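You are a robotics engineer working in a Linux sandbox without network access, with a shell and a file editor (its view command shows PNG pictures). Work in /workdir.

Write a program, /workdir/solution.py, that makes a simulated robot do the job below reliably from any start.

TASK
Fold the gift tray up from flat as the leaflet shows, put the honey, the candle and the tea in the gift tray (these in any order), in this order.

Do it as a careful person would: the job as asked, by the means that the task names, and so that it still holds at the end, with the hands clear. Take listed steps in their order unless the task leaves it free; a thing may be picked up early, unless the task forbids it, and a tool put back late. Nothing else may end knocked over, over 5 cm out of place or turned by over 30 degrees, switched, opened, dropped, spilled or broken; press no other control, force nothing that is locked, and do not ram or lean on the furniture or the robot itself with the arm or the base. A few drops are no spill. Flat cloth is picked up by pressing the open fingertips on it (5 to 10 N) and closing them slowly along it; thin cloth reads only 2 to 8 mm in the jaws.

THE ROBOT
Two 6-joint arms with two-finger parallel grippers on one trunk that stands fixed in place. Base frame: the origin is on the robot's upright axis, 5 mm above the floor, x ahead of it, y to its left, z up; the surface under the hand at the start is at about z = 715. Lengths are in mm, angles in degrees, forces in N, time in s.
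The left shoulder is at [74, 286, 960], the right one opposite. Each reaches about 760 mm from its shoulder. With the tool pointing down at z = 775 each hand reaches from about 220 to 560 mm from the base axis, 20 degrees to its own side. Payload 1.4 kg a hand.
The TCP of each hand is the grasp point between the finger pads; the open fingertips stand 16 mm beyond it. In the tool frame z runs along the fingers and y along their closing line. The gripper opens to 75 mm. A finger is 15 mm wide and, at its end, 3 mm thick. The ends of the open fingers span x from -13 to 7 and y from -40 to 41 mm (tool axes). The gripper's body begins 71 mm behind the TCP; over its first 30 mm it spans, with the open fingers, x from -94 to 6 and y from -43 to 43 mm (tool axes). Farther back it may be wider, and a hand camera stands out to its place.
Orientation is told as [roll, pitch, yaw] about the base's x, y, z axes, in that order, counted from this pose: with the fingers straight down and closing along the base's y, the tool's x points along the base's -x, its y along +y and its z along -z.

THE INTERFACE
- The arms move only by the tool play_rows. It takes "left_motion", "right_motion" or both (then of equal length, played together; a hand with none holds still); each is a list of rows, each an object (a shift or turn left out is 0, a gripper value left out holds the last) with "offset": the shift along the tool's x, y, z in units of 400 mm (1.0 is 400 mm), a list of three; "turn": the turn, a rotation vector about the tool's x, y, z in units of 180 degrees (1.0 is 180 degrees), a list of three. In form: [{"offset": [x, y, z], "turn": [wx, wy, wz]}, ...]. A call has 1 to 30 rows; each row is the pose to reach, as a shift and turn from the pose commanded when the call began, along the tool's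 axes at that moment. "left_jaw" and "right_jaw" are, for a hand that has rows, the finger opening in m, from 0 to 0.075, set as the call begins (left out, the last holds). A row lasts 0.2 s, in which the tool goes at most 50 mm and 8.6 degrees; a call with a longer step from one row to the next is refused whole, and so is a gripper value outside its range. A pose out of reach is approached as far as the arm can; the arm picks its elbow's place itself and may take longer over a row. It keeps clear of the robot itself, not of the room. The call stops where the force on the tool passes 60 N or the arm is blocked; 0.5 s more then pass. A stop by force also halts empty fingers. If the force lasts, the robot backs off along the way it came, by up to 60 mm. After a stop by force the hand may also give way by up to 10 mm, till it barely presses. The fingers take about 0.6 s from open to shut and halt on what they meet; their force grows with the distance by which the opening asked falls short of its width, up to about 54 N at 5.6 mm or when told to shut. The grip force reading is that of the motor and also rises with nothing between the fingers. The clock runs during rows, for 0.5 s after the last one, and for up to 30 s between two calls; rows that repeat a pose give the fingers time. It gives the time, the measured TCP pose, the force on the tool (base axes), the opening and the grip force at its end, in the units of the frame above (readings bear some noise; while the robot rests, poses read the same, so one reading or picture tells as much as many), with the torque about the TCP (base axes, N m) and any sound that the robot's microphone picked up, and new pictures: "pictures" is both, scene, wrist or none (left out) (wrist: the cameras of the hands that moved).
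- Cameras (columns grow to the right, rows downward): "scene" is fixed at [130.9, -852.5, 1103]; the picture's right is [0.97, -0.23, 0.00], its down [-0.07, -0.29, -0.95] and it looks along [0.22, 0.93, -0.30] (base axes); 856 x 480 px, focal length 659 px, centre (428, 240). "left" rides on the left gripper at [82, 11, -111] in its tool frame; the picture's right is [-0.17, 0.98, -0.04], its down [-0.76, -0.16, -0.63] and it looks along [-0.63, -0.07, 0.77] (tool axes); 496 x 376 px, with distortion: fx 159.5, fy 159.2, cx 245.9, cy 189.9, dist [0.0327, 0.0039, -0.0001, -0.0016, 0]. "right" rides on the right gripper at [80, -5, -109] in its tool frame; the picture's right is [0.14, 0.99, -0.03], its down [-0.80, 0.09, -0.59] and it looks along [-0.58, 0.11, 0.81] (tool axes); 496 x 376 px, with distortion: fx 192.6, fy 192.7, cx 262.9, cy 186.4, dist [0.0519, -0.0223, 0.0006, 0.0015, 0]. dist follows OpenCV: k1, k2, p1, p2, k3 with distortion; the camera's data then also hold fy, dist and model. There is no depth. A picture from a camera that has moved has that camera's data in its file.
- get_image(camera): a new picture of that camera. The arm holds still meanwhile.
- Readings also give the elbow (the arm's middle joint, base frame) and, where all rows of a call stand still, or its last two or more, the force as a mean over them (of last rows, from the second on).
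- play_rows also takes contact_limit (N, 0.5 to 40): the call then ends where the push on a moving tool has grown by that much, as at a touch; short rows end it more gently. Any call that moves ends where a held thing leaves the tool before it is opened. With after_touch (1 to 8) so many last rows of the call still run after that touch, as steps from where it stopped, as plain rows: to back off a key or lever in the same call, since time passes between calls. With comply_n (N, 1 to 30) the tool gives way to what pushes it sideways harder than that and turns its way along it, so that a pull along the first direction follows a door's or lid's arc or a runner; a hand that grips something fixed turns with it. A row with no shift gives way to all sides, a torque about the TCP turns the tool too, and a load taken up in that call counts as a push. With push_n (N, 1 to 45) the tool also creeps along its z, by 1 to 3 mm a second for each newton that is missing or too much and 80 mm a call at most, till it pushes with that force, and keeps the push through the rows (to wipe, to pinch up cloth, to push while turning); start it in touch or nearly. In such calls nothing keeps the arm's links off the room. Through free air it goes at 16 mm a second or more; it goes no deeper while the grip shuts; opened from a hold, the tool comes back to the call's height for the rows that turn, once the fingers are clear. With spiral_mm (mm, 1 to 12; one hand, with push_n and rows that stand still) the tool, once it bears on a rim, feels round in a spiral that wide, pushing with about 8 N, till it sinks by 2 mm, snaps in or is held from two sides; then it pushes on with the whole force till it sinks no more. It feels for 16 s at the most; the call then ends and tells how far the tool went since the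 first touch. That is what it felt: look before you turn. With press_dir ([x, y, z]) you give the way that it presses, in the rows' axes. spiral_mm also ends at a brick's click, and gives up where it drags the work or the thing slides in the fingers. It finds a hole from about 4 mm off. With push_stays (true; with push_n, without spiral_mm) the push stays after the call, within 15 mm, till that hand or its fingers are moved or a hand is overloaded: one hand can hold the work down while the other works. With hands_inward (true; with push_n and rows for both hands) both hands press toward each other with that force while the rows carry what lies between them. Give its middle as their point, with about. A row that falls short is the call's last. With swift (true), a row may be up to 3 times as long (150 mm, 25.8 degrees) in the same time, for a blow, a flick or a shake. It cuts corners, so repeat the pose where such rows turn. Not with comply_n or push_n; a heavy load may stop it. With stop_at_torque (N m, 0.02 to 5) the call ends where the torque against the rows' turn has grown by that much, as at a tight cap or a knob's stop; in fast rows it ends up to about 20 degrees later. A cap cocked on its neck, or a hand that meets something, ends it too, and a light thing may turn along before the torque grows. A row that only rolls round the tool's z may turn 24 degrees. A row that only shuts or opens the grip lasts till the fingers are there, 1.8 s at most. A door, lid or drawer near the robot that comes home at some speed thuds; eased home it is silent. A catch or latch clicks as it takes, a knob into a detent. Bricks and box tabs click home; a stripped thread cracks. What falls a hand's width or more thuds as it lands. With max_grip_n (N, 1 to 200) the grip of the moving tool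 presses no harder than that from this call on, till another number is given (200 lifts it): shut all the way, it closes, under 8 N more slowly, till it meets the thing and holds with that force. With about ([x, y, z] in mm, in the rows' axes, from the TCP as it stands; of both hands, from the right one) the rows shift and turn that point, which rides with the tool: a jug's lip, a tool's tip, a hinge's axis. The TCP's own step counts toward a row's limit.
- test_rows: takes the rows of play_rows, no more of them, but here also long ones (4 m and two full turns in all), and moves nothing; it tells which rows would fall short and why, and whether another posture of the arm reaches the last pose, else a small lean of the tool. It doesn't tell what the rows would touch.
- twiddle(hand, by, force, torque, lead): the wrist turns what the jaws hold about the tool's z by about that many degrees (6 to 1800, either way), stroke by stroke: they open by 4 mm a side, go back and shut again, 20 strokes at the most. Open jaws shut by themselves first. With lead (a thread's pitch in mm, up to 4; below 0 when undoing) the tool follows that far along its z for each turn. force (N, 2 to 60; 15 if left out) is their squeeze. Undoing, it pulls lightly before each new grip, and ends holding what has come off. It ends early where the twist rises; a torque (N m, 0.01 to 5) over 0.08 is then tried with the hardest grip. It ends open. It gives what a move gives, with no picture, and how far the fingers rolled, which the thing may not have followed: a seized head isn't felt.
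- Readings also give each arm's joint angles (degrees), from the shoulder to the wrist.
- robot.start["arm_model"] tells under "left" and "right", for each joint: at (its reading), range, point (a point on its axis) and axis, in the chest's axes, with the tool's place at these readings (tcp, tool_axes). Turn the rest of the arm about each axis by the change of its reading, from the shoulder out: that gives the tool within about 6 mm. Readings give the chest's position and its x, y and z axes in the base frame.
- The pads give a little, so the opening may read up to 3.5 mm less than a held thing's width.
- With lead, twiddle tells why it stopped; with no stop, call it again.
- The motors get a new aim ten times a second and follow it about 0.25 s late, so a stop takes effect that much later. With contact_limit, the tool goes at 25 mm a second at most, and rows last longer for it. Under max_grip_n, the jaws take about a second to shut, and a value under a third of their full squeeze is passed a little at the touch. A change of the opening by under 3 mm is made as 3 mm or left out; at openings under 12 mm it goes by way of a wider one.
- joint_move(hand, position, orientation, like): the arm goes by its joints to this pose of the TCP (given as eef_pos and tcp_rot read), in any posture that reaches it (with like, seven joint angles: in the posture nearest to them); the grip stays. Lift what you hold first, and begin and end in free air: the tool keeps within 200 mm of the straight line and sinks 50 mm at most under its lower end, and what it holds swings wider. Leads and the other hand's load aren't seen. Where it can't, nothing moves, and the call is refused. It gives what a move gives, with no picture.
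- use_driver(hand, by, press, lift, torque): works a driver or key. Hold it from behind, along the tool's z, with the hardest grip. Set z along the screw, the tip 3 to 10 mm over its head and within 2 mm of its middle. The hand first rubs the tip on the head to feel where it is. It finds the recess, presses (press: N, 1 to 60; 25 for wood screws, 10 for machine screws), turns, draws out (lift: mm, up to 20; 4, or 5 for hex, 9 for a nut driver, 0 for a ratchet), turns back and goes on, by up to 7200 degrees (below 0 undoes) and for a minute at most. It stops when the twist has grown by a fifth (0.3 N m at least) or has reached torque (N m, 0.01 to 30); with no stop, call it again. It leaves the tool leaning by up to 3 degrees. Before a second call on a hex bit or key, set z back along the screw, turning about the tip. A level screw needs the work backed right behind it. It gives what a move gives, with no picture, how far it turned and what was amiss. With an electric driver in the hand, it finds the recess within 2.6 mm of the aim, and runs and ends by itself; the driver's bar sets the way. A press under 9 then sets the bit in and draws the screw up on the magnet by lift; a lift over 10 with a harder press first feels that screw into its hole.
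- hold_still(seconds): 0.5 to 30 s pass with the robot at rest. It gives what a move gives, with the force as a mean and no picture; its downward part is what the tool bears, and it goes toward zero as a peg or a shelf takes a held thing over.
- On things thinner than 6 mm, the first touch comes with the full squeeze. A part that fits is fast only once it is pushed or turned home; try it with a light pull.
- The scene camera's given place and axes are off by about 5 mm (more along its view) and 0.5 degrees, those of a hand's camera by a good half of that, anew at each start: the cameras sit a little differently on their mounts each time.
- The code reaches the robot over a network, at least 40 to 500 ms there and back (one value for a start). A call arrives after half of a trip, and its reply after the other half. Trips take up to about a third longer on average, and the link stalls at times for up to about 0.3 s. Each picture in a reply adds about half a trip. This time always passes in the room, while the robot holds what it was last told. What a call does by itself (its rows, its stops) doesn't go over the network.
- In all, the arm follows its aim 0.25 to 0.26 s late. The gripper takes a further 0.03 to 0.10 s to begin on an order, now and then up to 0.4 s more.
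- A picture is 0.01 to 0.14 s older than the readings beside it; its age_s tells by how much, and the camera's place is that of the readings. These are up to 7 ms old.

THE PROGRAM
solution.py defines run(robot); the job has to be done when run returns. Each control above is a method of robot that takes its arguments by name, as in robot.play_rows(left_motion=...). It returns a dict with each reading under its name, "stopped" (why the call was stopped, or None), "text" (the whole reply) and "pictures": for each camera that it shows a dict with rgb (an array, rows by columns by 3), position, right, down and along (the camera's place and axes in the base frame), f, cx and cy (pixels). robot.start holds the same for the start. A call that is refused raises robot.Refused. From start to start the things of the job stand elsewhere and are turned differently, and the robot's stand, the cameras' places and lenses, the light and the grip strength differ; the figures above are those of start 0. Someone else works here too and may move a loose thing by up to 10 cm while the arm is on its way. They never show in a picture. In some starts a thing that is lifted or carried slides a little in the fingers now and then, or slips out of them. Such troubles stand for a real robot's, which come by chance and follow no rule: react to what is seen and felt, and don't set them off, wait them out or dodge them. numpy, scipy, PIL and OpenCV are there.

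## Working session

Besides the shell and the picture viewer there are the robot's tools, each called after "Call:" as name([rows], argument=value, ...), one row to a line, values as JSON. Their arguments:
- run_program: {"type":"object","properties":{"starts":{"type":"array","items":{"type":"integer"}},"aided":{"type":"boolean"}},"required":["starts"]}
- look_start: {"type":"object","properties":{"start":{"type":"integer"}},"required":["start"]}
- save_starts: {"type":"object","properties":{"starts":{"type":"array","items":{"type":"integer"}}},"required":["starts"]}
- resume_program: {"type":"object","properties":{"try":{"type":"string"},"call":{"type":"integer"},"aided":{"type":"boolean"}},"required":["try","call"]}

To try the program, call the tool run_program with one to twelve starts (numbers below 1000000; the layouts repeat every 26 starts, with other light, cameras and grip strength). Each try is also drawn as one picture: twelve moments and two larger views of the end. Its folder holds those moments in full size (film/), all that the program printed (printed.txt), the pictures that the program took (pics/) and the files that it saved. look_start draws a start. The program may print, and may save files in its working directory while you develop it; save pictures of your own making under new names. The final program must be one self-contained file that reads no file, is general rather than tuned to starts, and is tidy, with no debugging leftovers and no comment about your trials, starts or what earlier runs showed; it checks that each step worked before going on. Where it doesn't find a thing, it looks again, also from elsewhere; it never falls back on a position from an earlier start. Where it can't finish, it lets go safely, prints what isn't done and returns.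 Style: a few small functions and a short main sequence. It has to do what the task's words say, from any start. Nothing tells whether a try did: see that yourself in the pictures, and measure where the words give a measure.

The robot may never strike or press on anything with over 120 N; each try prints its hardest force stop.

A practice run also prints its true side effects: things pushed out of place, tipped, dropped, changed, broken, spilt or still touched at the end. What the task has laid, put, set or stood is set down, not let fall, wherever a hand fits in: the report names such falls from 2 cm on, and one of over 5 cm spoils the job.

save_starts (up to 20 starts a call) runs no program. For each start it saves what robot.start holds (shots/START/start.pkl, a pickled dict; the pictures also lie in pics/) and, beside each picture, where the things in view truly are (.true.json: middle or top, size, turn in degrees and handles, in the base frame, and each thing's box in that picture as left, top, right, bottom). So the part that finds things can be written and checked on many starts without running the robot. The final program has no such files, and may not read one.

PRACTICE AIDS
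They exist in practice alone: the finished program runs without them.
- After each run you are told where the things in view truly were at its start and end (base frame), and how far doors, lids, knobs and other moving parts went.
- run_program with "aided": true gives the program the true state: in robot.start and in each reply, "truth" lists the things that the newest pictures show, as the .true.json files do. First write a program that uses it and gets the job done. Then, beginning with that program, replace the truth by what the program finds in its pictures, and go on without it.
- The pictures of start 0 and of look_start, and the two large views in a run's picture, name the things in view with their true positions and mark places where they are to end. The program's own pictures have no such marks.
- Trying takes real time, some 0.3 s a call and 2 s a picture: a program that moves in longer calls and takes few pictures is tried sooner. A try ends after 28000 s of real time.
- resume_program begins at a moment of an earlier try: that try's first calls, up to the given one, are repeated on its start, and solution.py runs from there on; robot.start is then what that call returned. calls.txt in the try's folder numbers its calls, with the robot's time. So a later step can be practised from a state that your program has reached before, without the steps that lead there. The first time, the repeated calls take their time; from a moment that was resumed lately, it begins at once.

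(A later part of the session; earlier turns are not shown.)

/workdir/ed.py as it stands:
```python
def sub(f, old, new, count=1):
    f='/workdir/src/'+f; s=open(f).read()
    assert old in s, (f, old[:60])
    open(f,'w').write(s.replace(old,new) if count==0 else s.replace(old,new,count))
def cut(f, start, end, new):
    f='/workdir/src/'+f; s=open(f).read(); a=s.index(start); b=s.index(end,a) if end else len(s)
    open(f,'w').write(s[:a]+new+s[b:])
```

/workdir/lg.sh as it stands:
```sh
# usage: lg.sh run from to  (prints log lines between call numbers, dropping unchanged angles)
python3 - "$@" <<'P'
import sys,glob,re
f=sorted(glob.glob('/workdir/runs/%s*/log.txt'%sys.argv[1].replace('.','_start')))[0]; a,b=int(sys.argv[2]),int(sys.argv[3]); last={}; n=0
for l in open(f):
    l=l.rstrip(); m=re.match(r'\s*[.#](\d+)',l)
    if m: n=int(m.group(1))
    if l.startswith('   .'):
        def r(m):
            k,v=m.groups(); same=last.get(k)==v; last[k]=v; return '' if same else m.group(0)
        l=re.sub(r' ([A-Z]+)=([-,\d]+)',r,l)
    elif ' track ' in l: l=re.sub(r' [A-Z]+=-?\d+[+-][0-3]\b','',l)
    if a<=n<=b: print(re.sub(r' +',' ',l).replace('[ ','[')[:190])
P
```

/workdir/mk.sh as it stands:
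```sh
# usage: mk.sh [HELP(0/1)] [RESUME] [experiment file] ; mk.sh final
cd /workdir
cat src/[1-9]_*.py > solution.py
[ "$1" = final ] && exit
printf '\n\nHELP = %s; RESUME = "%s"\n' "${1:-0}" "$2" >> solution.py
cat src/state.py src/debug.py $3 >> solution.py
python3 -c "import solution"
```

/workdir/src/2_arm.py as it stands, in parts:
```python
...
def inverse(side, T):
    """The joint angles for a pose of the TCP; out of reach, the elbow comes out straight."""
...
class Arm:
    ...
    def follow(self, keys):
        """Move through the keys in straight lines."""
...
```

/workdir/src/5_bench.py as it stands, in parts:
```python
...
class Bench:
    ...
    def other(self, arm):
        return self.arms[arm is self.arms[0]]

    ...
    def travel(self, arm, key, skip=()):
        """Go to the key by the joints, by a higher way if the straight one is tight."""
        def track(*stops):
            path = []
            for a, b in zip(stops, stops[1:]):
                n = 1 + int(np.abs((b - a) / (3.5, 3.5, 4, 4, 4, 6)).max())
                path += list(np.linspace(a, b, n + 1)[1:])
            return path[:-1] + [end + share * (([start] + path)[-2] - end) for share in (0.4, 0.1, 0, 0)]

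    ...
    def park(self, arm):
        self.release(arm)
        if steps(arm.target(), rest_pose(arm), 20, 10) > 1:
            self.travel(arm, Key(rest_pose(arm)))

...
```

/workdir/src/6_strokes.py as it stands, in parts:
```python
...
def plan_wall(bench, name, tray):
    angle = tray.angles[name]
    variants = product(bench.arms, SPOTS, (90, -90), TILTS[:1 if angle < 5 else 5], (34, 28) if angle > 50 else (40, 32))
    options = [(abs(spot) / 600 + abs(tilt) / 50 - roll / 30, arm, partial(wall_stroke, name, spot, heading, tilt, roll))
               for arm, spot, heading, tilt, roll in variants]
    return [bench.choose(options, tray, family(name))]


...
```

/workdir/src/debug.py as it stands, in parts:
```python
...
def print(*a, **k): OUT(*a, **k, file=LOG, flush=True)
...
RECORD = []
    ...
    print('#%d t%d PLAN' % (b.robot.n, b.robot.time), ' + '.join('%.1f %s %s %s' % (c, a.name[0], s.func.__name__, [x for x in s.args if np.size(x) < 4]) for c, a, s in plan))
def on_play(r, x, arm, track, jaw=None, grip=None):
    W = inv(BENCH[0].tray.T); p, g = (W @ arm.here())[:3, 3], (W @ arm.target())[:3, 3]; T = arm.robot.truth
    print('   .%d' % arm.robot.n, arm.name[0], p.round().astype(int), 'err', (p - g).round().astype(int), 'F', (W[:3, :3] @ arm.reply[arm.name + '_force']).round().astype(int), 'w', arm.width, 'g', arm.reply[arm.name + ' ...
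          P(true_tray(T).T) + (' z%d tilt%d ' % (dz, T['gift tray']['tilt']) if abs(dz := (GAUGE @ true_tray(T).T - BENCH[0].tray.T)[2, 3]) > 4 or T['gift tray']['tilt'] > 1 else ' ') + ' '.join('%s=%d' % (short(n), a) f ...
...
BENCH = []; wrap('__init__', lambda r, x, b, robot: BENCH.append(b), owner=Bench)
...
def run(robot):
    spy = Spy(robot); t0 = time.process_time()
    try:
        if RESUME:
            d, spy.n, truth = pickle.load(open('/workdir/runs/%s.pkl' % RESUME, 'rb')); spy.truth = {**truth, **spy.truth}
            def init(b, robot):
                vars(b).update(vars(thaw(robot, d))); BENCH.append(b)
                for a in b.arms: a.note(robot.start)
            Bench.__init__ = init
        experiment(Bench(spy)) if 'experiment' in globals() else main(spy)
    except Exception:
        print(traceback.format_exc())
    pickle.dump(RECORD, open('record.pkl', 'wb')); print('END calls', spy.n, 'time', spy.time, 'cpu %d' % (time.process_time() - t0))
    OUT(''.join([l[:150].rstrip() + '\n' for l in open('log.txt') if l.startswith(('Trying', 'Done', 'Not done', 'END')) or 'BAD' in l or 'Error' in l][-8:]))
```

```bash
cd /workdir && ls runs | tail -12 && sh lg.sh 042.3 28 260
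```

```text
034_start4
035_start4
036_start4
037_start4
038_start4
039_start4
040_start4
041_start4
042_start0
042_start1
042_start2
042_start3
 .29 r [40 -110 113] err [-1 0 -2] F [-3 -2 0] w 0.0 g 35.0 (402,82,-1)
cal 10 rms 0.52
 .31 r [-28 -140 113] err [-1 1 -2] F [-3 -3 1] w 0.0 g 35.2 (402,82,-1)
cal 11 rms 0.52
 .33 r [-38 -128 112] err [0 -1 -3] F [2 2 -2] w 0.0 g 35.1 (402,82,-1)
cal 12 rms 0.54
 .35 r [29 -51 111] err [-2 -1 -4] F [3 4 -1] w 0.0 g 35.1 (402,82,-1)
cal 13 rms 0.54
 .37 r [2 -79 107] err [-1 -2 -3] F [-5 -3 0] w 0.0 g 35.2 (402,82,-1)
cal 14 rms 0.62
cal 14 rms 0.62
error [0.5 -0.8 1.3 -0. 2.4 1.3 0. -1.7 -0.7 0.2 -0.7 -0.1 -0.7 1.5 -4.9 0.4 0.2 0.2]
error [0.6 -1.8 2.2 -0.7 0.9 2.4 -0. 1.7 0.7 -0.4 -0.4 0.1 0.3 2.7 1. -0.2 -0.1 -0. ]
#39 survey (402,82,-1) d[-8.6 1.4 0.4] 0.3 tilt0 1
 honey (306,379,153) d[1.8 -0.7 0.9] size[0. 0. 0.8] r-0.6 yaw0 tilt0
 candle (257,-237,4) d[1.5 -0.8 -1.6] size[0. 0. -4.2] r1.1 yaw0 tilt0
 tea (458,-184,-30) d[0.7 -1.1 0.4] size[-1.7 -2.5 0.8] r0.0 yaw3 tilt0
#39 t77 STEP back wall
#39 t77 PLAN 1.0 l wall_stroke ['back wall', 0, 90, 0, 40]
 .40 r [-100 -431 207] err [-2 -1 -1] F [3 0 0] w 0.0 g 34.8 (402,82,-1)
 .41 l [85 0 79] err [-3 0 -2] F [-6 4 0] w 74.4 g 0.0 (402,82,-1)
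#42 track (402,82,-1) d[1.8 -2.4 0.8] -0.0 tilt0
 .43 l [86 -1 80] err [-2 -1 -2] F [-6 4 0] w 74.4 g 0.1 (402,82,-1)
 .44 l [84 0 5] err [-4 0 -4] F [-2 1 1] w 74.4 g 0.0 (402,82,-1)
 .45 l [86 3 4] err [-2 3 -4] F [-5 3 2] w 74.4 g 0.1 (402,82,-1)
 .46 l [85 0 5] err [-3 0 -3] F [0 0 -2] w 74.4 g 0.3 (402,82,-1)
 .47 l [88 -2 7] err [0 -2 -1] F [0 0 -1] w 74.4 g 0.1 (402,82,-1)
 .48 l [88 -2 -1] err [0 -2 0] F [0 0 2] w 74.4 g 0.0 (402,82,-1)
 .49 l [89 -5 0] err [1 -5 1] F [7 -4 36] w 74.4 g 0.1 (402,82,-1)
 .50 l [89 -5 4] err [5 -5 4] F [4 -2 29] w 68.9 g 7.8 (404,82,-1)
 .51 l [88 -3 0] err [3 -3 1] F [2 -2 33] w 68.9 g 15.0 (404,82,-1)
 .52 l [76 -4 26] err [0 -4 4] F [-4 3 36] w 60.5 g 11.3 (404,82,-1) BW=57
 .53 l [93 -2 3] err [5 -2 2] F [-1 -1 17] w 74.6 g 0.1 (404,82,-1) BW=27
 .54 l [91 1 1] err [3 1 0] F [0 0 -2] w 74.9 g 0.1 (404,82,-1)
 .55 l [90 2 83] err [2 2 2] F [0 1 -2] w 74.9 g 0.1 (404,82,-1)
 .56 l [31 2 127] err [-2 2 -3] F [5 -1 0] w 0.0 g 39.0 (404,82,-1)
#57 track (404,82,-1) d[2. 1.5 0.9] 0.2 tilt0 BW=27+5 LBE=0+57
#57 BAD
#57 t125 STEP back wall
#57 t125 PLAN 1.0 l wall_stroke ['back wall', 0, 90, 0, 40]
 .58 l [88 0 80] err [-2 0 -2] F [-5 3 -1] w 74.9 g 0.1 (404,82,-1)
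#59 track (404,82,-1) d[2.1 -2.4 0.6] -0.1 tilt0
 .60 l [87 0 79] err [-3 0 -2] F [-6 3 0] w 74.9 g 0.0 (404,82,-1)
 .61 l [78 0 5] err [-1 0 -3] F [7 -3 -1] w 74.9 g 0.1 (404,82,-1)
 .62 l [80 0 8] err [0 0 -1] F [5 -4 -1] w 74.9 g 0.1 (404,82,-1)
 .63 l [77 1 -2] err [-2 1 -1] F [-2 2 2] w 74.9 g 0.1 (404,82,-1)
 .64 l [80 -2 0] err [1 -2 1] F [1 -3 36] w 74.9 g 0.1 (404,82,-1)
 .65 l [81 -3 4] err [3 -3 4] F [3 -2 29] w 72.0 g 9.4 (405,82,-1) BW=28
 .66 l [49 -2 12] err [-13 -2 -6] F [-8 1 34] w 17.5 g 7.5 (406,82,-1) BW=135 LBE=-2 RBE=-2
 .67 l [82 -1 3] err [2 -1 2] F [-1 0 16] w 74.6 g 0.0 (406,82,-1) BW=67
 .68 l [83 0 6] err [4 0 5] F [4 -3 -1] w 74.9 g 0.1 (406,82,-1)
 .69 l [80 2 84] err [0 2 3] F [1 0 -1] w 74.9 g 0.0 (406,82,-1)
 .70 l [31 3 127] err [-2 3 -3] F [6 -2 1] w 0.0 g 39.7 (406,82,-1)
#71 track (406,82,-1) d[2. 1.7 0.8] 0.2 tilt0
#71 t156 STEP back wall
#71 t156 PLAN 1.0 l wall_stroke ['back wall', 0, 90, 0, 34]
 .72 l [64 -2 80] err [2 -2 -1] F [-2 2 2] w 74.4 g 0.1 (406,82,-1)
#73 track (406,82,-1) d[2.1 -2.6 0.7] -0.1 tilt0
 .74 l [61 -1 81] err [-1 -1 -1] F [-5 3 -1] w 74.4 g 0.1 (406,82,-1)
 .75 l [52 0 4] err [-2 0 -4] F [5 -3 -2] w 74.4 g 0.0 (406,82,-1)
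 .76 l [56 0 9] err [2 0 1] F [4 -3 -1] w 74.4 g 0.0 (406,82,-1)
 .77 l [54 -1 8] err [0 -1 0] F [-3 2 1] w 74.4 g 0.0 (406,82,-1)
 .78 l [53 0 0] err [-1 0 1] F [-1 2 2] w 74.4 g 0.1 (406,82,-1)
 .79 l [54 -3 0] err [0 -3 1] F [6 -4 36] w 74.4 g 0.0 (406,82,-1)
 .80 l [50 -4 8] err [6 -4 5] F [5 -3 28] w 55.0 g 0.0 (411,82,-1) BW=89
 .81 l [43 -3 21] err [3 -3 5] F [0 2 36] w 53.8 g 0.1 (411,82,-1) BW=111
 .82 l [38 -4 17] err [4 -4 4] F [-1 3 40] w 42.0 g 0.1 (412,82,-1) BW=124
#83 TEXT stopped in row 2 (left hand): the held thing left the tool; the commanded pose is now the measured one
 .83 l [34 0 12] err [0 0 0] F [0 2 4] w 30.5 g 1.6 (412,81,-1) BW=135 LBE=-4 RBE=-4
Trying again to fold the back wall: stopped in row 2 (left hand): the held thing left the tool; the commanded pose is now the measured one
 .84 l [37 -1 15] err [3 -1 3] F [-1 2 5] w 42.5 g 0.0 (411,81,-1) BW=122
 .85 l [29 3 94] err [-5 3 -16] F [0 1 -2] w 42.5 g 0.1 (366,84,-1) BW=73
#86 t182 STEP back wall
#86 t182 PLAN 1.0 l wall_stroke ['back wall', 0, 90, 0, 34]
 .87 l [61 1 80] err [-1 1 -1] F [-5 2 0] w 74.9 g 0.1 (366,84,-1)
#88 track (366,84,-1) d[3. 0.3 0.9] 0.0 tilt0
Trying again to fold the back wall: the tray has moved
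#88 t186 STEP back wall
#88 t186 PLAN 1.0 l wall_stroke ['back wall', 0, 90, 0, 34]
 .89 l [56 0 79] err [-1 0 -3] F [5 -2 0] w 74.9 g 0.0 (366,84,-1)
#90 track (366,84,-1) d[2.5 -2.3 1.2] -0.3 tilt0
 .91 l [55 0 79] err [-2 0 -2] F [-2 2 0] w 74.9 g 0.1 (366,84,-1)
 .92 l [53 0 8] err [-1 0 0] F [3 -2 -1] w 74.9 g 0.0 (366,84,-1)
 .93 l [51 1 -2] err [-2 1 -2] F [0 0 5] w 74.9 g 0.1 (366,84,-1)
 .94 l [53 -1 -1] err [-1 -1 0] F [-1 -1 38] w 74.9 g 0.1 (366,84,-1)
 .95 l [50 -2 5] err [6 -2 2] F [4 -2 28] w 54.5 g 0.0 (374,84,-1) BW=89
 .96 l [43 -2 19] err [4 -2 3] F [0 3 36] w 53.0 g 0.1 (374,84,-1) BW=112
 .97 l [39 -3 16] err [4 -3 2] F [-2 3 42] w 41.3 g 0.1 (374,84,-1) BW=125
 .98 l [35 -3 13] err [5 -3 3] F [-1 3 42] w 31.7 g 2.2 (374,84,-1) BW=140 LBE=-12 RBE=-12
 .99 l [36 -4 12] err [12 -4 6] F [-3 3 38] w 22.6 g 10.4 (374,83,-1) BW=147 LBE=-22 RBE=-22
 .100 l [36 -4 10] err [12 -4 4] F [0 2 36] w 19.2 g 0.2 (374,83,-1) BW=154 LBE=-57 RBE=-57
 .101 l [45 -1 16] err [12 -1 4] F [-3 2 29] w 38.6 g 0.0 (374,83,-1) BW=123 LBE=-29 RBE=-29
 .102 l [56 0 16] err [12 0 2] F [-4 1 36] w 58.3 g 0.1 (374,83,-1) BW=96
 .103 l [66 -1 3] err [14 -1 2] F [2 -1 32] w 69.6 g 0.1 (374,83,-1) BW=90
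 .104 l [58 2 2] err [7 2 1] F [1 -1 -1] w 70.3 g 0.0 (373,83,-1)
 .105 l [54 5 82] err [3 5 1] F [0 0 -2] w 70.3 g 0.0 (373,83,-1)
 .106 l [34 4 129] err [1 4 -1] F [-1 0 -2] w 0.0 g 38.9 (373,83,-1)
#107 track (373,83,-1) d[0.8 1.4 1. ] -0.2 tilt0
#107 t221 STEP front wall
#107 t221 PLAN 1.0 l wall_stroke ['front wall', 0, -90, 0, 40]
 .108 l [-90 1 79] err [-2 1 -2] F [2 -2 -1] w 74.9 g 0.1 (373,83,-1)
#109 track (373,83,-1) d[1.1 -0.8 1.1] -0.6 tilt0
 .110 l [-90 1 79] err [-2 1 -2] F [-2 1 0] w 74.9 g 0.1 (373,83,-1)
 .111 l [-90 1 7] err [-2 1 -1] F [0 0 1] w 74.9 g 0.1 (373,83,-1)
 .112 l [-88 1 8] err [0 1 -1] F [-2 1 1] w 74.9 g 0.0 (373,83,-1)
 .113 l [-87 0 8] err [1 0 0] F [0 -1 0] w 74.9 g 0.1 (373,83,-1)
 .114 l [-89 2 -1] err [-1 2 0] F [0 -1 5] w 74.9 g 0.2 (373,83,-1)
 .115 l [-91 1 -2] err [-3 1 -1] F [2 -3 36] w 74.6 g 0.0 (373,83,-1)
 .116 l [-89 1 -1] err [-5 1 0] F [-3 -2 37] w 67.7 g 4.7 (369,83,-1)
 .117 l [-90 0 -1] err [-4 0 0] F [1 -3 36] w 67.4 g 13.6 (369,83,-1)
 .118 l [-84 11 24] err [-9 11 2] F [3 -5 22] w 49.0 g 10.8 (372,91,-4) FW=47 BW=89
 .119 l [-107 14 5] err [-19 14 4] F [-1 -2 16] w 74.4 g 0.1 (371,93,-4) FW=20
 .120 l [-95 4 2] err [-7 4 1] F [0 0 -1] w 74.9 g 0.1 (383,83,-3)
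 .121 l [-87 1 81] err [1 1 0] F [-2 1 -2] w 74.9 g 0.0 (383,83,-3)
 .122 l [-32 4 129] err [1 4 -1] F [-3 2 0] w 0.0 g 38.2 (383,83,-3)
#123 track (383,83,-3) d[-0.5 1.7 -0.1] 0.3 tilt0
#123 t253 STEP front wall
#123 t253 PLAN 1.0 l wall_stroke ['front wall', 70, 90, 0, 40]
 .124 l [-93 72 80] err [-1 2 -2] F [2 -1 -1] w 74.6 g 0.1 (383,83,-3)
#125 track (383,83,-3) d[-1.1 0.9 1.5] 0.6 tilt0
 .126 l [-96 71 80] err [-3 1 -2] F [3 0 -2] w 74.6 g 0.1 (383,83,-3)
 .127 l [-84 72 10] err [-1 2 1] F [-2 0 2] w 74.6 g 0.1 (383,83,-3)
 .128 l [-86 72 7] err [-4 2 -1] F [-1 -1 2] w 74.6 g 0.0 (383,83,-3)
 .129 l [-83 71 8] err [0 1 -1] F [-2 1 2] w 74.6 g 0.0 (383,83,-3)
 .130 l [-85 71 -1] err [-2 1 0] F [-1 1 4] w 74.6 g 0.0 (383,83,-3)
 .131 l [-86 72 -2] err [-3 2 -1] F [0 1 41] w 74.4 g 0.0 (383,83,-3)
 .132 l [-84 72 -1] err [-3 2 -1] F [-4 2 44] w 65.8 g 14.5 (381,83,-3)
 .133 l [-78 77 22] err [-9 7 1] F [6 -4 23] w 45.6 g 14.1 (384,85,-4) FW=69
 .134 l [-99 78 3] err [-16 8 2] F [-3 2 24] w 73.9 g 0.1 (384,86,-4) FW=33
 .135 l [-78 68 6] err [5 -2 5] F [-1 1 1] w 74.4 g 0.1 (385,85,-5)
 .136 l [-82 69 80] err [1 -1 -1] F [0 0 0] w 74.4 g 0.1 (385,85,-5)
 .137 l [-36 0 129] err [-3 0 -1] F [-3 2 0] w 0.0 g 38.8 (385,85,-5)
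#138 track (385,85,-5) d[-1.3 -0.6 -0.3] 0.2 tilt0
#138 t283 STEP front wall
#138 t283 PLAN 1.0 l wall_stroke ['front wall', 70, 90, 0, 40]
 .139 l [-88 71 80] err [-1 1 -2] F [3 -1 -1] w 74.9 g 0.1 (385,85,-5)
#140 track (385,85,-5) d[-0.2 0.2 1. ] 1.0 tilt0
 .141 l [-90 71 80] err [-2 1 -1] F [1 0 -1] w 74.9 g 0.1 (385,85,-5)
 .142 l [-79 71 9] err [-1 1 0] F [-1 1 0] w 74.9 g 0.2 (385,85,-5)
 .143 l [-80 71 8] err [-3 1 -1] F [0 0 3] w 74.9 g 0.1 (385,85,-5)
 .144 l [-77 70 8] err [0 0 0] F [-2 0 2] w 74.9 g 0.1 (385,85,-5)
 .145 l [-79 71 0] err [-2 1 0] F [0 0 3] w 74.9 g 0.1 (385,85,-5)
 .146 l [-81 72 -1] err [-3 2 0] F [2 -1 41] w 74.4 g 0.1 (385,85,-5)
 .147 l [-80 72 -1] err [-4 2 0] F [-5 2 42] w 64.3 g 12.3 (382,85,-4)
 .148 l [-63 77 11] err [-2 7 -7] F [4 -4 18] w 13.2 g 2.2 (373,91,-5) FW=132
 .149 l [-98 79 5] err [-20 9 4] F [-3 2 24] w 73.9 g 0.1 (371,93,-5) FW=65
 .150 l [-71 69 6] err [6 -1 5] F [-1 1 1] w 74.4 g 0.1 (373,92,-5)
 .151 l [-76 69 82] err [1 -1 1] F [0 0 -1] w 74.4 g 0.1 (373,92,-5)
 .152 l [-36 -1 129] err [-3 -1 -1] F [-3 3 -1] w 0.0 g 37.3 (373,92,-5)
#153 track (373,92,-5) d[-1.3 -0.8 -0.3] -0.3 tilt0
#153 t314 STEP front wall
#153 t314 PLAN 1.0 l wall_stroke ['front wall', 35, 90, 0, 34]
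 .154 l [-65 37 79] err [-1 2 -3] F [3 -2 -1] w 74.9 g 0.1 (373,92,-5)
#155 track (373,92,-5) d[-0.3 1. 0.2] 0.7 tilt0
 .156 l [-65 36 78] err [-1 1 -3] F [2 -2 -1] w 74.9 g 0.1 (373,92,-5)
 .157 l [-56 38 8] err [-2 3 0] F [-2 0 2] w 74.9 g 0.1 (373,92,-5)
 .158 l [-55 34 9] err [0 -1 0] F [-2 0 1] w 74.9 g 0.0 (373,92,-5)
 .159 l [-57 35 0] err [-2 0 1] F [2 2 8] w 74.9 g 0.0 (373,92,-5)
 .160 l [-57 35 0] err [-3 0 1] F [3 0 41] w 74.4 g 0.1 (373,92,-5)
 .161 l [-54 37 4] err [-10 2 1] F [-5 0 40] w 54.0 g 0.0 (366,92,-5) FW=85
 .162 l [-46 36 22] err [-7 1 6] F [3 -5 28] w 53.3 g 0.1 (366,92,-5) FW=108
 .163 l [-43 37 19] err [-8 2 6] F [1 -6 25] w 42.5 g 0.2 (364,93,-5) FW=120
 .164 l [-41 38 16] err [-11 3 6] F [2 -7 26] w 31.4 g 0.2 (363,95,-5) FW=133
#165 TEXT stopped in row 2 (left hand): the held thing left the tool; the commanded pose is now the measured one
 .165 l [-58 47 14] err [0 0 0] F [-1 0 2] w 18.5 g 0.9 (361,99,-6) FW=130
Trying again to fold the front wall: stopped in row 2 (left hand): the held thing left the tool; the commanded pose is now the measured one
 .166 l [-59 47 16] err [-1 0 2] F [0 -1 2] w 30.7 g 0.5 (362,99,-6) FW=121
#167 TEXT left hand out of reach, approached as far as the arm can: row 6 (row 6: joint 4 at its end (1 is at the shoulder); short by 12.0 mm and 0.0 degrees)
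 .167 l [-53 47 66] err [0 0 0] F [3 -1 -2] w 30.5 g 0.0 (389,94,-8) FW=74
#168 t340 STEP front wall
#168 t340 PLAN 1.0 l wall_stroke ['front wall', 35, -90, 0, 34]
 .170 l [-66 35 79] err [-1 0 -2] F [3 -1 -1] w 74.9 g 0.1 (389,94,-8)
#171 track (389,94,-8) d[3.4 -1.7 -0.9] -0.7 tilt0
 .172 l [-58 35 81] err [-1 0 0] F [-2 1 0] w 74.9 g 0.0 (389,94,-8)
 .173 l [-53 34 8] err [1 -1 0] F [-3 1 1] w 74.9 g 0.1 (389,94,-8)
 .174 l [-54 35 1] err [0 0 1] F [0 -1 6] w 74.9 g 0.1 (389,94,-8)
 .175 l [-54 33 0] err [0 -2 1] F [3 -2 38] w 74.4 g 0.1 (389,94,-8)
 .176 l [-50 34 4] err [-6 -1 1] F [-2 -2 37] w 55.2 g 0.1 (384,94,-8) FW=89
 .177 l [-43 34 23] err [-4 -1 6] F [5 -4 28] w 54.5 g 0.1 (384,94,-8) FW=111
 .178 l [-43 36 20] err [-8 1 7] F [5 -6 26] w 42.7 g 0.0 (381,96,-9) FW=124
 .179 l [-44 39 17] err [-14 4 7] F [1 -4 29] w 31.0 g 0.0 (378,99,-9) FW=135 LFE=-2 RFE=-2
 .180 l [-44 40 16] err [-19 5 9] F [-9 -1 35] w 22.8 g 12.5 (378,99,-9) FW=144 LFE=-13 RFE=-13
 .181 l [-43 40 13] err [-18 5 6] F [-5 -2 30] w 19.2 g 3.6 (378,99,-9) FW=152 LFE=-50 RFE=-50
 .182 l [-54 39 20] err [-21 4 8] F [9 -4 25] w 39.4 g 0.1 (377,101,-9) FW=120 LFE=-25 RFE=-25
 .183 l [-73 43 22] err [-29 8 9] F [6 -3 27] w 59.5 g 0.0 (369,105,-10) FW=94
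 .184 l [-84 45 6] err [-32 10 5] F [-1 -2 38] w 69.6 g 0.0 (369,105,-10) FW=89
 .185 l [-50 30 6] err [2 -5 5] F [0 0 -1] w 70.3 g 0.0 (379,100,-10)
 .186 l [-52 35 81] err [-1 0 0] F [-1 0 -2] w 70.3 g 0.0 (379,100,-10)
 .187 l [-35 3 129] err [-1 3 -1] F [-5 1 0] w 0.0 g 39.3 (379,100,-10)
#188 track (379,100,-10) d[0.1 2.2 -0.6] 0.2 tilt0 FW=89-10 LFE=-25+20 RFE=-25+25
#188 BAD
#188 t381 STEP left front ear
#188 t381 PLAN 1.0 l grip_stroke ['front wall', 89.6, 0, -90, 0]
 .189 l [-68 0 100] err [-1 0 -2] F [3 -2 0] w 44.4 g 0.0 (379,100,-10)
#190 track (379,100,-10) d[2.3 -1.2 -0.1] -0.3 tilt0
 .191 l [-68 1 101] err [-1 1 0] F [-3 2 0] w 44.4 g 0.0 (379,100,-10)
 .192 l [-69 1 38] err [-3 1 0] F [-1 0 2] w 44.4 g 0.0 (379,100,-10)
 .193 l [-68 1 36] err [-2 1 -2] F [-5 1 2] w 44.4 g 0.0 (379,100,-10)
 .194 l [-68 1 37] err [-1 1 -1] F [2 -1 -1] w 44.4 g 0.1 (379,100,-10)
 .195 l [-68 0 37] err [-2 0 -2] F [2 -2 -1] w 44.4 g 0.0 (379,100,-10)
 .196 l [-69 0 36] err [-2 0 -2] F [3 -2 1] w 2.4 g 20.9 (379,100,-10)
 .197 l [-49 -30 39] err [0 0 0] F [-3 2 1] w 2.4 g 20.5 (395,79,2) FW=87
 .198 l [-50 -30 39] err [-1 0 0] F [-1 1 0] w 50.4 g 0.2 (395,79,2)
 .199 l [-51 -29 30] err [-2 1 -1] F [0 0 0] w 30.5 g 0.1 (395,79,2)
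 .200 l [-50 -29 70] err [0 1 0] F [0 0 -2] w 30.5 g 0.0 (395,79,2)
 .201 l [-50 -29 70] err [-1 1 0] F [0 1 -1] w 0.0 g 34.0 (395,79,2)
 .202 l [-1 30 129] err [-1 0 -1] F [-3 1 -1] w 0.0 g 34.8 (395,79,2)
#203 track (395,79,2) d[0.7 2.2 0.1] 0.4 tilt0
#203 t412 PLAN 0.9 r hold_stroke [] + 1.0 l ear_stroke ['left front ear', 90, 0, array([8.5, 8.5])]
 .204 l [-88 268 207] err [-2 2 -1] F [3 1 1] w 0.0 g 34.5 (395,79,2)
 .205 r [7 -52 98] err [7 3 1] F [-2 -1 1] w 0.0 g 35.1 (395,79,2)
#206 track (395,79,2) d[-3.1 1.7 -0.4] 0.2 tilt0
 .207 r [6 -53 95] err [6 2 -2] F [4 2 -2] w 0.0 g 35.5 (395,79,2)
 .208 r [4 -53 12] err [5 2 -2] F [0 -2 2] w 0.0 g 35.1 (395,79,2)
 .209 r [2 -54 11] err [3 1 -3] F [2 1 -2] w 0.0 g 35.0 (395,79,2)
 .210 r [2 -53 11] err [2 2 -2] F [3 1 -2] w 0.0 g 35.7 (395,79,2)
 .211 r [1 -53 12] err [1 2 -2] F [3 1 -2] w 0.0 g 35.3 (395,79,2)
 .212 r [2 -53 7] err [3 2 3] F [-2 -2 2] w 0.0 g 35.4 (395,80,2)
 .213 r [2 -50 10] err [2 5 5] F [-10 -10 49] w 0.0 g 34.8 (395,80,2)
 .214 l [-120 129 81] err [-2 0 -1] F [-1 0 2] w 0.0 g 34.4 (395,80,2)
#215 track (395,80,2) d[-0.4 -1.4 -0.5] 0.2 tilt0
 .216 l [-118 129 81] err [1 0 0] F [-3 1 0] w 0.0 g 34.3 (395,80,2)
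 .217 l [-122 129 11] err [-3 0 0] F [1 1 2] w 0.0 g 34.7 (395,80,2)
 .218 l [-44 60 15] err [-1 2 -2] F [2 1 1] w 0.0 g 34.9 (396,80,2) FW=89 LFE=156
 .219 l [-26 119 26] err [-3 1 -3] F [3 -1 -2] w 0.0 g 34.8 (396,80,2) FW=85 LFE=86
 .220 l [-23 119 93] err [0 1 -1] F [0 0 -2] w 0.0 g 34.4 (396,80,2)
 .221 l [-34 80 128] err [-1 0 -2] F [0 0 -2] w 0.0 g 34.1 (396,80,2)
#222 track (396,80,2) d[1.4 0.3 0.1] 0.3 tilt0
#222 t457 STEP left back ear
#222 t457 PLAN 1.0 l grip_stroke ['front wall', np.float64(84.50063594222168), 0, -90, 0]
 .223 r [5 -47 14] err [11 8 10] F [-2 -1 0] w 0.0 g 35.8 (396,81,2)
 .224 r [0 -52 99] err [6 3 5] F [0 0 -2] w 0.0 g 35.3 (396,81,2)
 .225 r [-109 -422 207] err [7 1 -1] F [2 0 -1] w 0.0 g 35.5 (396,81,2)
 .226 l [-78 0 100] err [-1 0 -1] F [0 1 2] w 45.4 g 0.0 (396,81,2)
#227 track (396,81,2) d[1.8 -1.4 -0.2] 0.0 tilt0
 .228 l [-76 2 100] err [-1 2 -1] F [-2 2 0] w 45.4 g 0.1 (396,81,2)
 .229 l [-71 2 37] err [-2 2 -1] F [0 0 1] w 45.4 g 0.0 (396,81,2)
 .230 l [-71 2 37] err [-1 2 -1] F [-2 2 1] w 45.4 g 0.1 (396,81,2)
 .231 l [-69 -1 39] err [1 -1 1] F [-2 2 1] w 45.4 g 0.0 (396,81,2)
 .232 l [-68 -1 40] err [1 -1 1] F [2 -2 -1] w 45.4 g 0.1 (396,81,2)
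 .233 l [-69 -1 39] err [1 -1 1] F [1 -4 0] w 2.4 g 22.1 (397,80,2)
 .234 l [-99 35 40] err [-1 -1 1] F [3 -3 0] w 2.4 g 20.8 (368,103,-9) FW=84
 .235 l [-100 35 39] err [-1 -1 0] F [2 0 -2] w 49.9 g 0.1 (368,103,-9)
 .236 l [-100 35 30] err [-1 -1 -1] F [-1 1 1] w 30.0 g 0.1 (368,103,-9)
 .237 l [-99 35 70] err [0 -1 0] F [1 0 -2] w 30.0 g 0.1 (368,103,-9)
 .238 l [-99 36 71] err [-1 0 0] F [1 0 -2] w 0.0 g 39.9 (368,103,-9)
 .239 l [-1 31 129] err [-1 1 -1] F [-4 2 0] w 0.0 g 39.4 (368,103,-9)
#240 track (368,103,-9) d[-0.7 1.3 0.1] 0.4 tilt0
#240 t500 PLAN 0.0 r hold_stroke [] + 1.0 l ear_stroke ['left back ear', 90, 0, array([0., 0.])]
 .241 l [-106 228 207] err [-2 2 0] F [4 1 0] w 0.0 g 38.8 (368,103,-9)
 .242 r [5 -51 97] err [5 4 0] F [0 0 2] w 0.0 g 35.7 (368,103,-9)
#243 track (368,103,-9) d[-4.3 -0.7 -0.1] 0.3 tilt0
 .244 r [5 -53 93] err [5 2 -3] F [3 3 -1] w 0.0 g 35.7 (368,103,-9)
 .245 r [5 -53 12] err [5 3 -1] F [0 -1 2] w 0.0 g 34.8 (368,103,-9)
 .246 r [2 -53 12] err [2 2 -2] F [2 1 -1] w 0.0 g 35.3 (368,103,-9)
 .247 r [1 -54 11] err [1 1 -3] F [2 2 -2] w 0.0 g 35.3 (368,103,-9)
 .248 r [2 -53 13] err [2 2 0] F [2 1 -2] w 0.0 g 35.2 (368,103,-9)
 .249 r [3 -52 8] err [3 3 3] F [0 -2 2] w 0.0 g 35.3 (368,103,-9)
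 .250 r [2 -48 11] err [2 7 6] F [-7 -9 41] w 0.0 g 35.1 (368,103,-9)
 .251 l [117 126 82] err [0 -1 -1] F [-4 0 0] w 0.0 g 39.0 (368,104,-9)
#252 track (368,104,-9) d[-0.9 -1.4 0.5] -0.2 tilt0
 .253 l [116 126 81] err [-1 -1 -2] F [-5 0 1] w 0.0 g 39.7 (368,104,-9)
 .254 l [115 125 10] err [-2 -1 -3] F [-1 0 2] w 0.0 g 39.7 (368,104,-9)
 .255 l [40 60 15] err [-1 1 -1] F [-2 2 2] w 0.0 g 39.5 (369,104,-9) BW=91 LBE=153
 .256 l [22 120 27] err [0 1 0] F [-3 -1 0] w 0.0 g 39.2 (369,104,-9) BW=87 LBE=84
 .257 l [21 120 92] err [-1 1 -1] F [0 0 -2] w 0.0 g 39.0 (369,104,-9)
 .258 l [32 80 129] err [-1 0 -1] F [-4 0 -1] w 0.0 g 39.3 (369,105,-9)
#259 track (369,105,-9) d[-0.5 0.4 0.8] 0.0 tilt0
#259 t545 STEP right front ear
#259 t545 PLAN 0.8 l hold_stroke [] + 0.7 r ear_stroke ['right front ear', -60, 0, array([17., -17.])]
 .260 r [1 -49 10] err [6 9 6] F [0 1 -3] w 0.0 g 35.2 (370,106,-9)
```

```bash
cd /workdir && cat > lw.sh <<'E'
sh lg.sh "$@" | awk '{ if ($1 ~ /^\./) { if (match($0,/F \[[-0-9]+ [-0-9]+ (1[2-9]|[2-9][0-9])\]/) || $0 ~ /[A-Z]=/) print } else if ($0 !~ /STEP/) print }'
E
sh lw.sh 042.0 38 140; echo; sh lw.sh 042.1 38 140
```

```text
#39 survey (276,-35,6) d[-0.5 3.6 5.5] 0.3 tilt0 1
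 honey (377,306,10) d[-4.2 -2.1 2.3] size[0. 0. 2.6] r-0.4 yaw0 tilt0
 candle (443,-270,9) d[4.7 -0.7 -2.1] size[0. 0. -5.2] r1.6 yaw0 tilt0
 tea (383,-327,41) d[7.7 -4.8 -0.1] size[1.7 1. -1.1] r0.0 yaw-23 tilt0
#39 t79 PLAN 1.0 l wall_stroke ['back wall', 0, 90, 0, 40]
#42 track (276,-35,6) d[-0.5 0.7 1. ] 0.3 tilt0
 .49 l [88 -4 0] err [0 -4 1] F [0 -1 36] w 75.0 g 0.1 (276,-34,6)
 .50 l [87 -4 5] err [3 -4 6] F [4 -5 29] w 70.0 g 15.7 (276,-32,6)
 .51 l [87 0 0] err [2 0 1] F [0 -4 34] w 70.0 g 16.2 (276,-32,6)
#52 TEXT left hand out of reach, approached as far as the arm can: row 11 (row 11: the arm would meet the robot's body; short by 14.0 mm and 2.0 degrees)
 .52 l [20 38 3] err [0 0 0] F [-4 -1 45] w 61.7 g 10.8 (211,-2,4) BW=32
Trying again to fold the back wall: the left arm fell short of a pose
 .53 l [25 37 6] err [5 -1 3] F [-2 0 45] w 72.2 g 0.0 (211,-1,4) BW=10
#55 t125 PLAN 1.0 l wall_stroke ['back wall', 0, 90, 0, 40]
#57 track (205,11,8) d[-2.8 1.1 -0.5] 0.8 tilt0 BW=10-10
Trying again to fold the back wall: the tray has moved
#57 t129 PLAN 0.1 l wall_stroke ['back wall', 70, 90, 0, 32]
#59 track (205,11,8) d[0.2 -1.5 1.6] 0.2 tilt0 BW=10-10
 .66 l [85 -68 -1] err [-3 2 0] F [-1 -3 37] w 73.4 g 0.2 (205,11,8)
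 .67 l [84 -70 4] err [0 0 4] F [3 -5 30] w 70.4 g 16.8 (206,12,8)
 .68 l [86 -66 0] err [1 4 1] F [0 -1 31] w 70.4 g 16.4 (206,12,8)
#69 TEXT left hand out of reach, approached as far as the arm can: row 7 (row 7: the arm would meet the robot's body; short by 5.0 mm and 2.0 degrees)
 .69 l [73 -59 1] err [0 0 0] F [6 -2 31] w 66.5 g 9.6 (204,14,8) BW=39
Trying again to fold the back wall: the left arm fell short of a pose
 .70 l [76 -60 3] err [3 0 2] F [7 -3 31] w 73.4 g 0.1 (204,14,8) BW=14
#72 t161 PLAN 0.3 l wall_stroke ['back wall', 70, 90, 0, 32]
#74 track (204,20,10) d[0.2 0.3 0.9] 0.5 tilt0 BW=14-15
#74 BAD
 .81 l [83 -71 0] err [-1 -1 1] F [0 -4 37] w 74.6 g 0.0 (204,20,10)
 .82 l [82 -71 2] err [-1 -1 3] F [2 -5 29] w 73.4 g 9.6 (205,21,10)
#83 TEXT left hand out of reach, approached as far as the arm can: row 7 (row 7: the arm would meet the robot's body; short by 3.0 mm and 1.0 degrees)
 .83 l [70 -63 4] err [0 0 0] F [5 -5 32] w 67.7 g 11.6 (203,22,10) BW=48
Trying again to fold the back wall: the left arm fell short of a pose
 .84 l [72 -63 5] err [2 0 2] F [5 -1 33] w 73.4 g 0.1 (203,22,10) BW=19
#85 TEXT left hand out of reach, approached as far as the arm can: row 6 (row 6: the arm would meet the robot's body; short by 6.0 mm and 0.0 degrees)
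#86 t182 PLAN 0.2 l wall_stroke ['back wall', 70, 90, -10, 32]
#88 track (202,36,13) d[1.8 -0.7 0.5] 0.5 tilt0
 .95 l [81 -70 0] err [-1 0 0] F [1 -2 40] w 74.6 g 0.1 (202,37,13)
 .96 l [80 -70 1] err [-1 0 0] F [0 -3 33] w 70.7 g 14.1 (205,37,13)
#97 TEXT left hand out of reach, approached as far as the arm can: row 8 (row 8: the arm would meet the robot's body; short by 19.0 mm and 3.0 degrees)
 .97 l [66 -62 4] err [0 0 0] F [2 -1 36] w 63.9 g 12.9 (201,38,13) BW=54
Trying again to fold the back wall: the left arm fell short of a pose
 .98 l [70 -62 6] err [4 0 2] F [4 0 36] w 73.4 g 0.0 (201,38,13) BW=23
#99 TEXT left hand out of reach, approached as far as the arm can: row 6 (row 6: the arm would meet the robot's body; short by 13.0 mm and 0.0 degrees)
#100 t212 PLAN 0.3 r wall_stroke ['back wall', 70, 90, 20, 32]
#103 track (199,64,23) d[-1.5 0.8 -0.5] 1.0 tilt0
Trying again to fold the back wall: the tray has moved
#103 t225 PLAN 0.2 l wall_stroke ['back wall', 70, 90, 20, 32]
#106 track (199,64,23) d[-2. 2.5 1.3] -0.1 tilt0 FW=0-6
 .111 l [79 -71 2] err [-2 -1 0] F [1 -8 30] w 74.8 g 0.0 (198,63,23)
 .112 l [77 -58 6] err [-3 12 4] F [1 -6 25] w 72.2 g 10.0 (190,78,21)
#113 TEXT left hand out of reach, approached as far as the arm can: row 7 (row 7: the arm would meet the robot's body; short by 9.0 mm and 2.0 degrees)
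 .113 l [63 -40 11] err [0 0 0] F [6 -6 27] w 62.4 g 10.5 (183,89,23) BW=61
Trying again to fold the back wall: the left arm fell short of a pose
 .114 l [69 -36 15] err [6 4 3] F [7 -5 27] w 72.4 g 0.0 (181,93,25) BW=27
#116 t263 PLAN 0.2 l wall_stroke ['back wall', 70, 90, 20, 32]
#118 track (178,101,27) d[-1.1 0.5 2.6] -1.3 tilt0 FW=0-15 RO=0-6
#118 BAD
Trying again to fold the back wall: the tray has moved
#118 t275 PLAN -0.3 l wall_stroke ['back wall', 35, 90, 20, 32]
Trying again to fold the back wall: there is no room for the hands
#118 t275 PLAN -0.3 l wall_stroke ['back wall', 35, 90, 20, 32]
Trying again to fold the back wall: there is no room for the hands
Not done: could not fold the back wall; the steps after it are left undone.
END calls 119 time 311.3 cpu 144

#39 survey (331,6,-36) d[-2.4 11.7 5.2] 1.8 tilt0 1
 honey (536,274,123) d[-323.3 -633.6 2. ] size[0. 0. 3.1] r1.1 yaw0 tilt0
 candle (203,-351,82) d[321.5 629.9 -3.4] size[0. 0. -6.8] r-0.3 yaw0 tilt0
 tea (441,-353,138) d[12.2 4.2 1.7] size[-3.7 -2.9 2.4] r0.0 yaw7 tilt0
#39 t83 PLAN 1.0 r wall_stroke ['front wall', 35, 90, 0, 40]
#41 track (331,6,-36) d[1.3 2.6 1.1] 2.1 tilt0
 .48 r [-89 33 5] err [-1 -2 6] F [0 4 38] w 74.2 g 0.1 (331,5,-36)
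 .49 r [-88 33 5] err [-4 -2 6] F [-3 2 33] w 67.5 g 1.2 (327,8,-36)
 .50 r [-88 33 5] err [-3 -2 6] F [-1 1 34] w 67.2 g 14.6 (327,8,-36)
 .51 r [-63 -10 23] err [13 -45 2] F [0 5 35] w 49.0 g 17.0 (325,-47,-40) FW=39
 .52 r [-84 -2 4] err [4 -37 3] F [0 -6 17] w 75.0 g 0.5 (306,-56,-44) FW=14
#56 track (320,-34,-43) d[4. 2.7 0.7] 2.1 tilt0 FW=14-8 LFE=0+41
#56 BAD
#56 t126 PLAN 1.0 r wall_stroke ['front wall', 70, 90, 0, 40]
#58 track (320,-34,-43) d[1.1 4.2 2.5] 2.3 tilt0
 .64 r [-84 68 4] err [0 -2 4] F [1 1 37] w 75.0 g 0.1 (320,-34,-43)
 .65 r [-83 68 4] err [-1 -2 4] F [0 0 34] w 68.3 g 15.5 (317,-32,-43)
 .66 r [-59 54 23] err [12 -16 2] F [-3 3 35] w 55.2 g 8.8 (326,-54,-43) FW=65
 .67 r [-72 55 3] err [12 -15 2] F [3 -1 16] w 74.8 g 0.2 (325,-58,-43) FW=32
#71 track (325,-57,-43) d[4.4 3.7 0.6] 2.0 tilt0 LFE=0+12
#71 t160 PLAN 1.0 r wall_stroke ['front wall', 35, 90, 0, 40]
#73 track (325,-57,-43) d[3.1 4.8 0.2] 2.7 tilt0 FW=32-5 LFE=0+8
 .80 r [-80 35 4] err [-1 0 5] F [2 2 34] w 74.8 g 0.0 (325,-57,-43)
 .81 r [-76 34 5] err [1 -1 5] F [-1 3 33] w 59.6 g 6.6 (321,-54,-43) FW=43
 .82 r [-47 2 14] err [15 -33 -4] F [0 3 29] w 12.9 g 4.7 (305,-87,-43) FW=135 LFE=-3 RFE=-3
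 .83 r [-74 -5 4] err [5 -40 3] F [2 -5 15] w 74.8 g 0.0 (305,-97,-44) FW=72 LFE=-1 RFE=-1
#87 track (311,-88,-45) d[6.5 4.4 -0.5] 2.7 tilt0
#87 t195 PLAN 1.0 r wall_stroke ['front wall', 35, 90, 0, 34]
#89 track (311,-88,-45) d[4.1 5.2 -0.2] 3.2 tilt0
 .96 r [-54 39 4] err [0 4 5] F [-1 2 37] w 74.8 g 0.1 (311,-88,-45)
 .97 r [-43 37 11] err [1 2 8] F [-2 2 29] w 54.6 g 0.1 (309,-92,-44) FW=86
 .98 r [-19 29 19] err [21 -6 2] F [-2 3 33] w 53.5 g 0.1 (321,-111,-44) FW=106
 .99 r [-12 22 16] err [22 -13 3] F [-3 4 32] w 42.6 g 0.1 (318,-118,-44) FW=119
 .100 r [-6 16 13] err [24 -19 3] F [-2 4 34] w 31.9 g 1.3 (316,-125,-45) FW=138 LFE=-8 RFE=-8
 .101 r [-5 6 11] err [20 -29 4] F [-2 4 33] w 20.7 g 5.2 (315,-139,-46) FW=140 LFE=-12 RFE=-12
 .102 r [-5 5 11] err [20 -30 4] F [-1 5 33] w 20.7 g 6.1 (315,-139,-46)
 .103 r [-16 -5 18] err [17 -40 6] F [4 3 31] w 38.9 g 0.1 (303,-147,-47) FW=106
 .104 r [-33 -13 19] err [11 -48 6] F [3 4 31] w 59.1 g 0.0 (293,-149,-46) FW=82
 .105 r [-41 -18 5] err [10 -52 4] F [3 2 34] w 69.7 g 0.0 (293,-149,-46)
#109 track (305,-128,-47) d[10.3 3.3 -1.1] 2.2 tilt0 FW=82-6
#109 BAD
#109 t240 PLAN 1.0 r grip_stroke ['front wall', 82.6, 0, 90, 0]
#111 track (305,-128,-47) d[4.4 5.1 0.3] 1.9 tilt0
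 .118 r [-68 69 40] err [4 1 2] F [1 -2 1] w 2.5 g 19.8 (379,-33,-2) FW=81
#124 track (379,-33,-2) d[6.5 3.1 -1.8] 1.9 tilt0 FW=81-5
#124 t276 PLAN 1.0 r wall_stroke ['back wall', 70, -90, 0, 40]
#126 track (379,-33,-2) d[-3.1 2.9 -0.4] 2.9 tilt0 FW=81-4
 .133 r [89 -70 6] err [1 0 7] F [-4 0 38] w 74.2 g 0.0 (379,-33,-2)
 .134 r [88 -68 9] err [4 2 10] F [4 0 29] w 69.7 g 13.6 (376,-34,-1)
 .135 r [88 -70 6] err [2 0 6] F [-1 1 35] w 67.2 g 9.3 (376,-35,-1)
 .136 r [75 -48 16] err [-1 22 -6] F [-3 -2 28] w 15.4 g 0.0 (381,-13,0) BW=12
 .137 r [92 -58 6] err [5 12 5] F [0 1 18] w 74.8 g 0.1 (367,-25,1)
```

```bash
cd /workdir && python3 - <<'E'
from ed import *
sub('debug.py', "def on_play(r, x, arm, track, jaw=None, grip=None):\n", "DATA = []\ndef on_play(r, x, arm, track, jaw=None, grip=None):\n    DATA.append(dict(n=arm.robot.n, side=arm.side, q=arm.q, cmd=inverse(arm.side, arm.sent), goal=arm.goal, motor=arm.motor, push=arm.push, sense=arm.sense, F=arm.reply[arm.name + '_force'], M=arm.reply[arm.name + '_torque'], J=arm.reply[arm.name + '_joint angles'], w=arm.width, tray=BENCH[0].tray.T))\n")
sub('debug.py', "pickle.dump(RECORD, open('record.pkl', 'wb'));", "pickle.dump(RECORD, open('record.pkl', 'wb')); pickle.dump(DATA, open('data.pkl', 'wb'));")
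E
cat > exp.py <<'E'
def experiment(b):
    name = 'front wall'
    _, arm, stroke = plan_wall(b, name, b.tray)[0]
    b.park(b.other(arm)); b.travel(arm, stroke(b.tray)[0]); track(b, arm)
    keys = stroke(b.tray)
    for k in keys[5:]: k.rest = max(k.rest, 2)
    arm.follow(keys)
    print(b.robot.last['text'])
E
sh mk.sh 1 042_start1/s39 exp.py
```

```text
(no output)
```

Call:
resume_program(try="042_start1", call=39, aided=true)

```text
start 1: the program ran to its end; ended at 128 s after 22 calls; force stops 0; side effects: none; picture: runs/043_start1/film.png
truly, at the start (base frame, mm): gift tray middle [331.0, 6.0, 728.0], turned -126.0 degrees; honey middle [536.0, 274.0, 757.0], turned 123.0 degrees; gift tray inside top [334.0, 3.0, 729.0], turned -126.0 degrees; candle middle [203.0, -351.0, 762.0], turned 82.0 degrees; tea middle [441.0, -353.0, 762.0], turned 138.0 degrees; gift tray right back ear middle [328.0, -153.0, 728.0], turned to 0.0 degrees (shut 90.0, open 0.0); gift tray front wall middle [256.0, 61.0, 728.0], turned to 0.0 degrees (shut 90.0, open 0.0); gift tray right front ear middle [180.0, -44.0, 728.0], turned to 0.0 degrees (shut 90.0, open 0.0); gift tray right outer wall middle [254.0, -99.0, 728.0], turned to 0.0 degrees (shut 90.0, open 0.0); gift tray left front ear middle [333.0, 164.0, 728.0], turned to 0.0 degrees (shut 90.0, open 0.0); gift tray left outer wall middle [408.0, 110.0, 728.0], turned to 0.0 degrees (shut 90.0, open 0.0); gift tray back wall middle [406.0, -50.0, 728.0], turned to 0.0 degrees (shut 90.0, open 0.0); gift tray right wall top middle [236.0, -123.0, 728.0], turned to 0.0 degrees (shut 90.0, open 0.0); gift tray right inner wall middle [219.0, -147.0, 728.0], turned to 0.0 degrees (shut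 90.0, open 0.0); gift tray left wall top middle [425.0, 134.0, 728.0], turned to 0.0 degrees (shut 90.0, open 0.0); gift tray left back ear middle [481.0, 56.0, 728.0], turned to 0.0 degrees (shut 90.0, open 0.0)
truly, at the end (base frame, mm): gift tray middle [323.0, -17.0, 728.0], turned -128.0 degrees; honey middle [536.0, 274.0, 757.0], turned 123.0 degrees; gift tray inside top [326.0, -19.0, 729.0], turned -128.0 degrees; candle middle [203.0, -351.0, 762.0], turned 82.0 degrees; tea middle [441.0, -353.0, 762.0], turned 138.0 degrees; gift tray front wall middle [250.0, 41.0, 729.0], turned to 2.4 degrees (shut 90.0, open 0.0); gift tray left front ear middle [332.0, 141.0, 729.0], turned to 0.0 degrees (shut 90.0, open 0.0); gift tray left outer wall middle [404.0, 85.0, 728.0], turned to 0.2 degrees (shut 90.0, open 0.0); gift tray left wall top middle [422.0, 108.0, 728.0], turned to -0.0 degrees (shut 90.0, open 0.0); gift tray left inner wall middle [441.0, 131.0, 728.0], turned to -0.0 degrees (shut 90.0, open 0.0); gift tray right front ear middle [170.0, -61.0, 729.0], turned to 0.1 degrees (shut 90.0, open 0.0); gift tray back wall middle [396.0, -75.0, 728.0], turned to 0.1 degrees (shut 90.0, open 0.0); gift tray left back ear middle [475.0, 27.0, 728.0], turned to 0.0 degrees (shut 90.0, open 0.0); gift tray right outer wall middle [242.0, -119.0, 728.0], turned to 0.3 degrees (shut 90.0, open 0.0); gift tray right wall top middle [223.0, -142.0, 728.0], turned to 0.0 degrees (shut 90.0, open 0.0); gift tray right inner wall middle [205.0, -165.0, 728.0], turned to -0.0 degrees (shut 90.0, open 0.0)
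truly, parts that move: gift tray right back ear turns from 90 (shut) to 0 (open) degrees: 0 at the start, 0 to 0.1 on the way, 0.1 at the end; gift tray front wall turns from 90 (shut) to 0 (open) degrees: 0 at the start, 0 to 13.8 on the way, 2.4 at the end; gift tray right front ear turns from 90 (shut) to 0 (open) degrees: 0 at the start, 0 to 0.1 on the way, 0.1 at the end; gift tray right outer wall turns from 90 (shut) to 0 (open) degrees: 0 at the start, 0 to 0.5 on the way, 0.3 at the end; gift tray left front ear turns from 90 (shut) to 0 (open) degrees: 0 at the start, 0 to 0 on the way, 0 at the end; gift tray left outer wall turns from 90 (shut) to 0 (open) degrees: 0 at the start, 0 to 0.4 on the way, 0.2 at the end; gift tray back wall turns from 90 (shut) to 0 (open) degrees: 0 at the start, 0 to 0.1 on the way, 0.1 at the end; gift tray right wall top turns from 90 (shut) to 0 (open) degrees: 0 at the start, 0 to 0 on the way, 0 at the end
END calls 61 time 127.5 cpu 0
```

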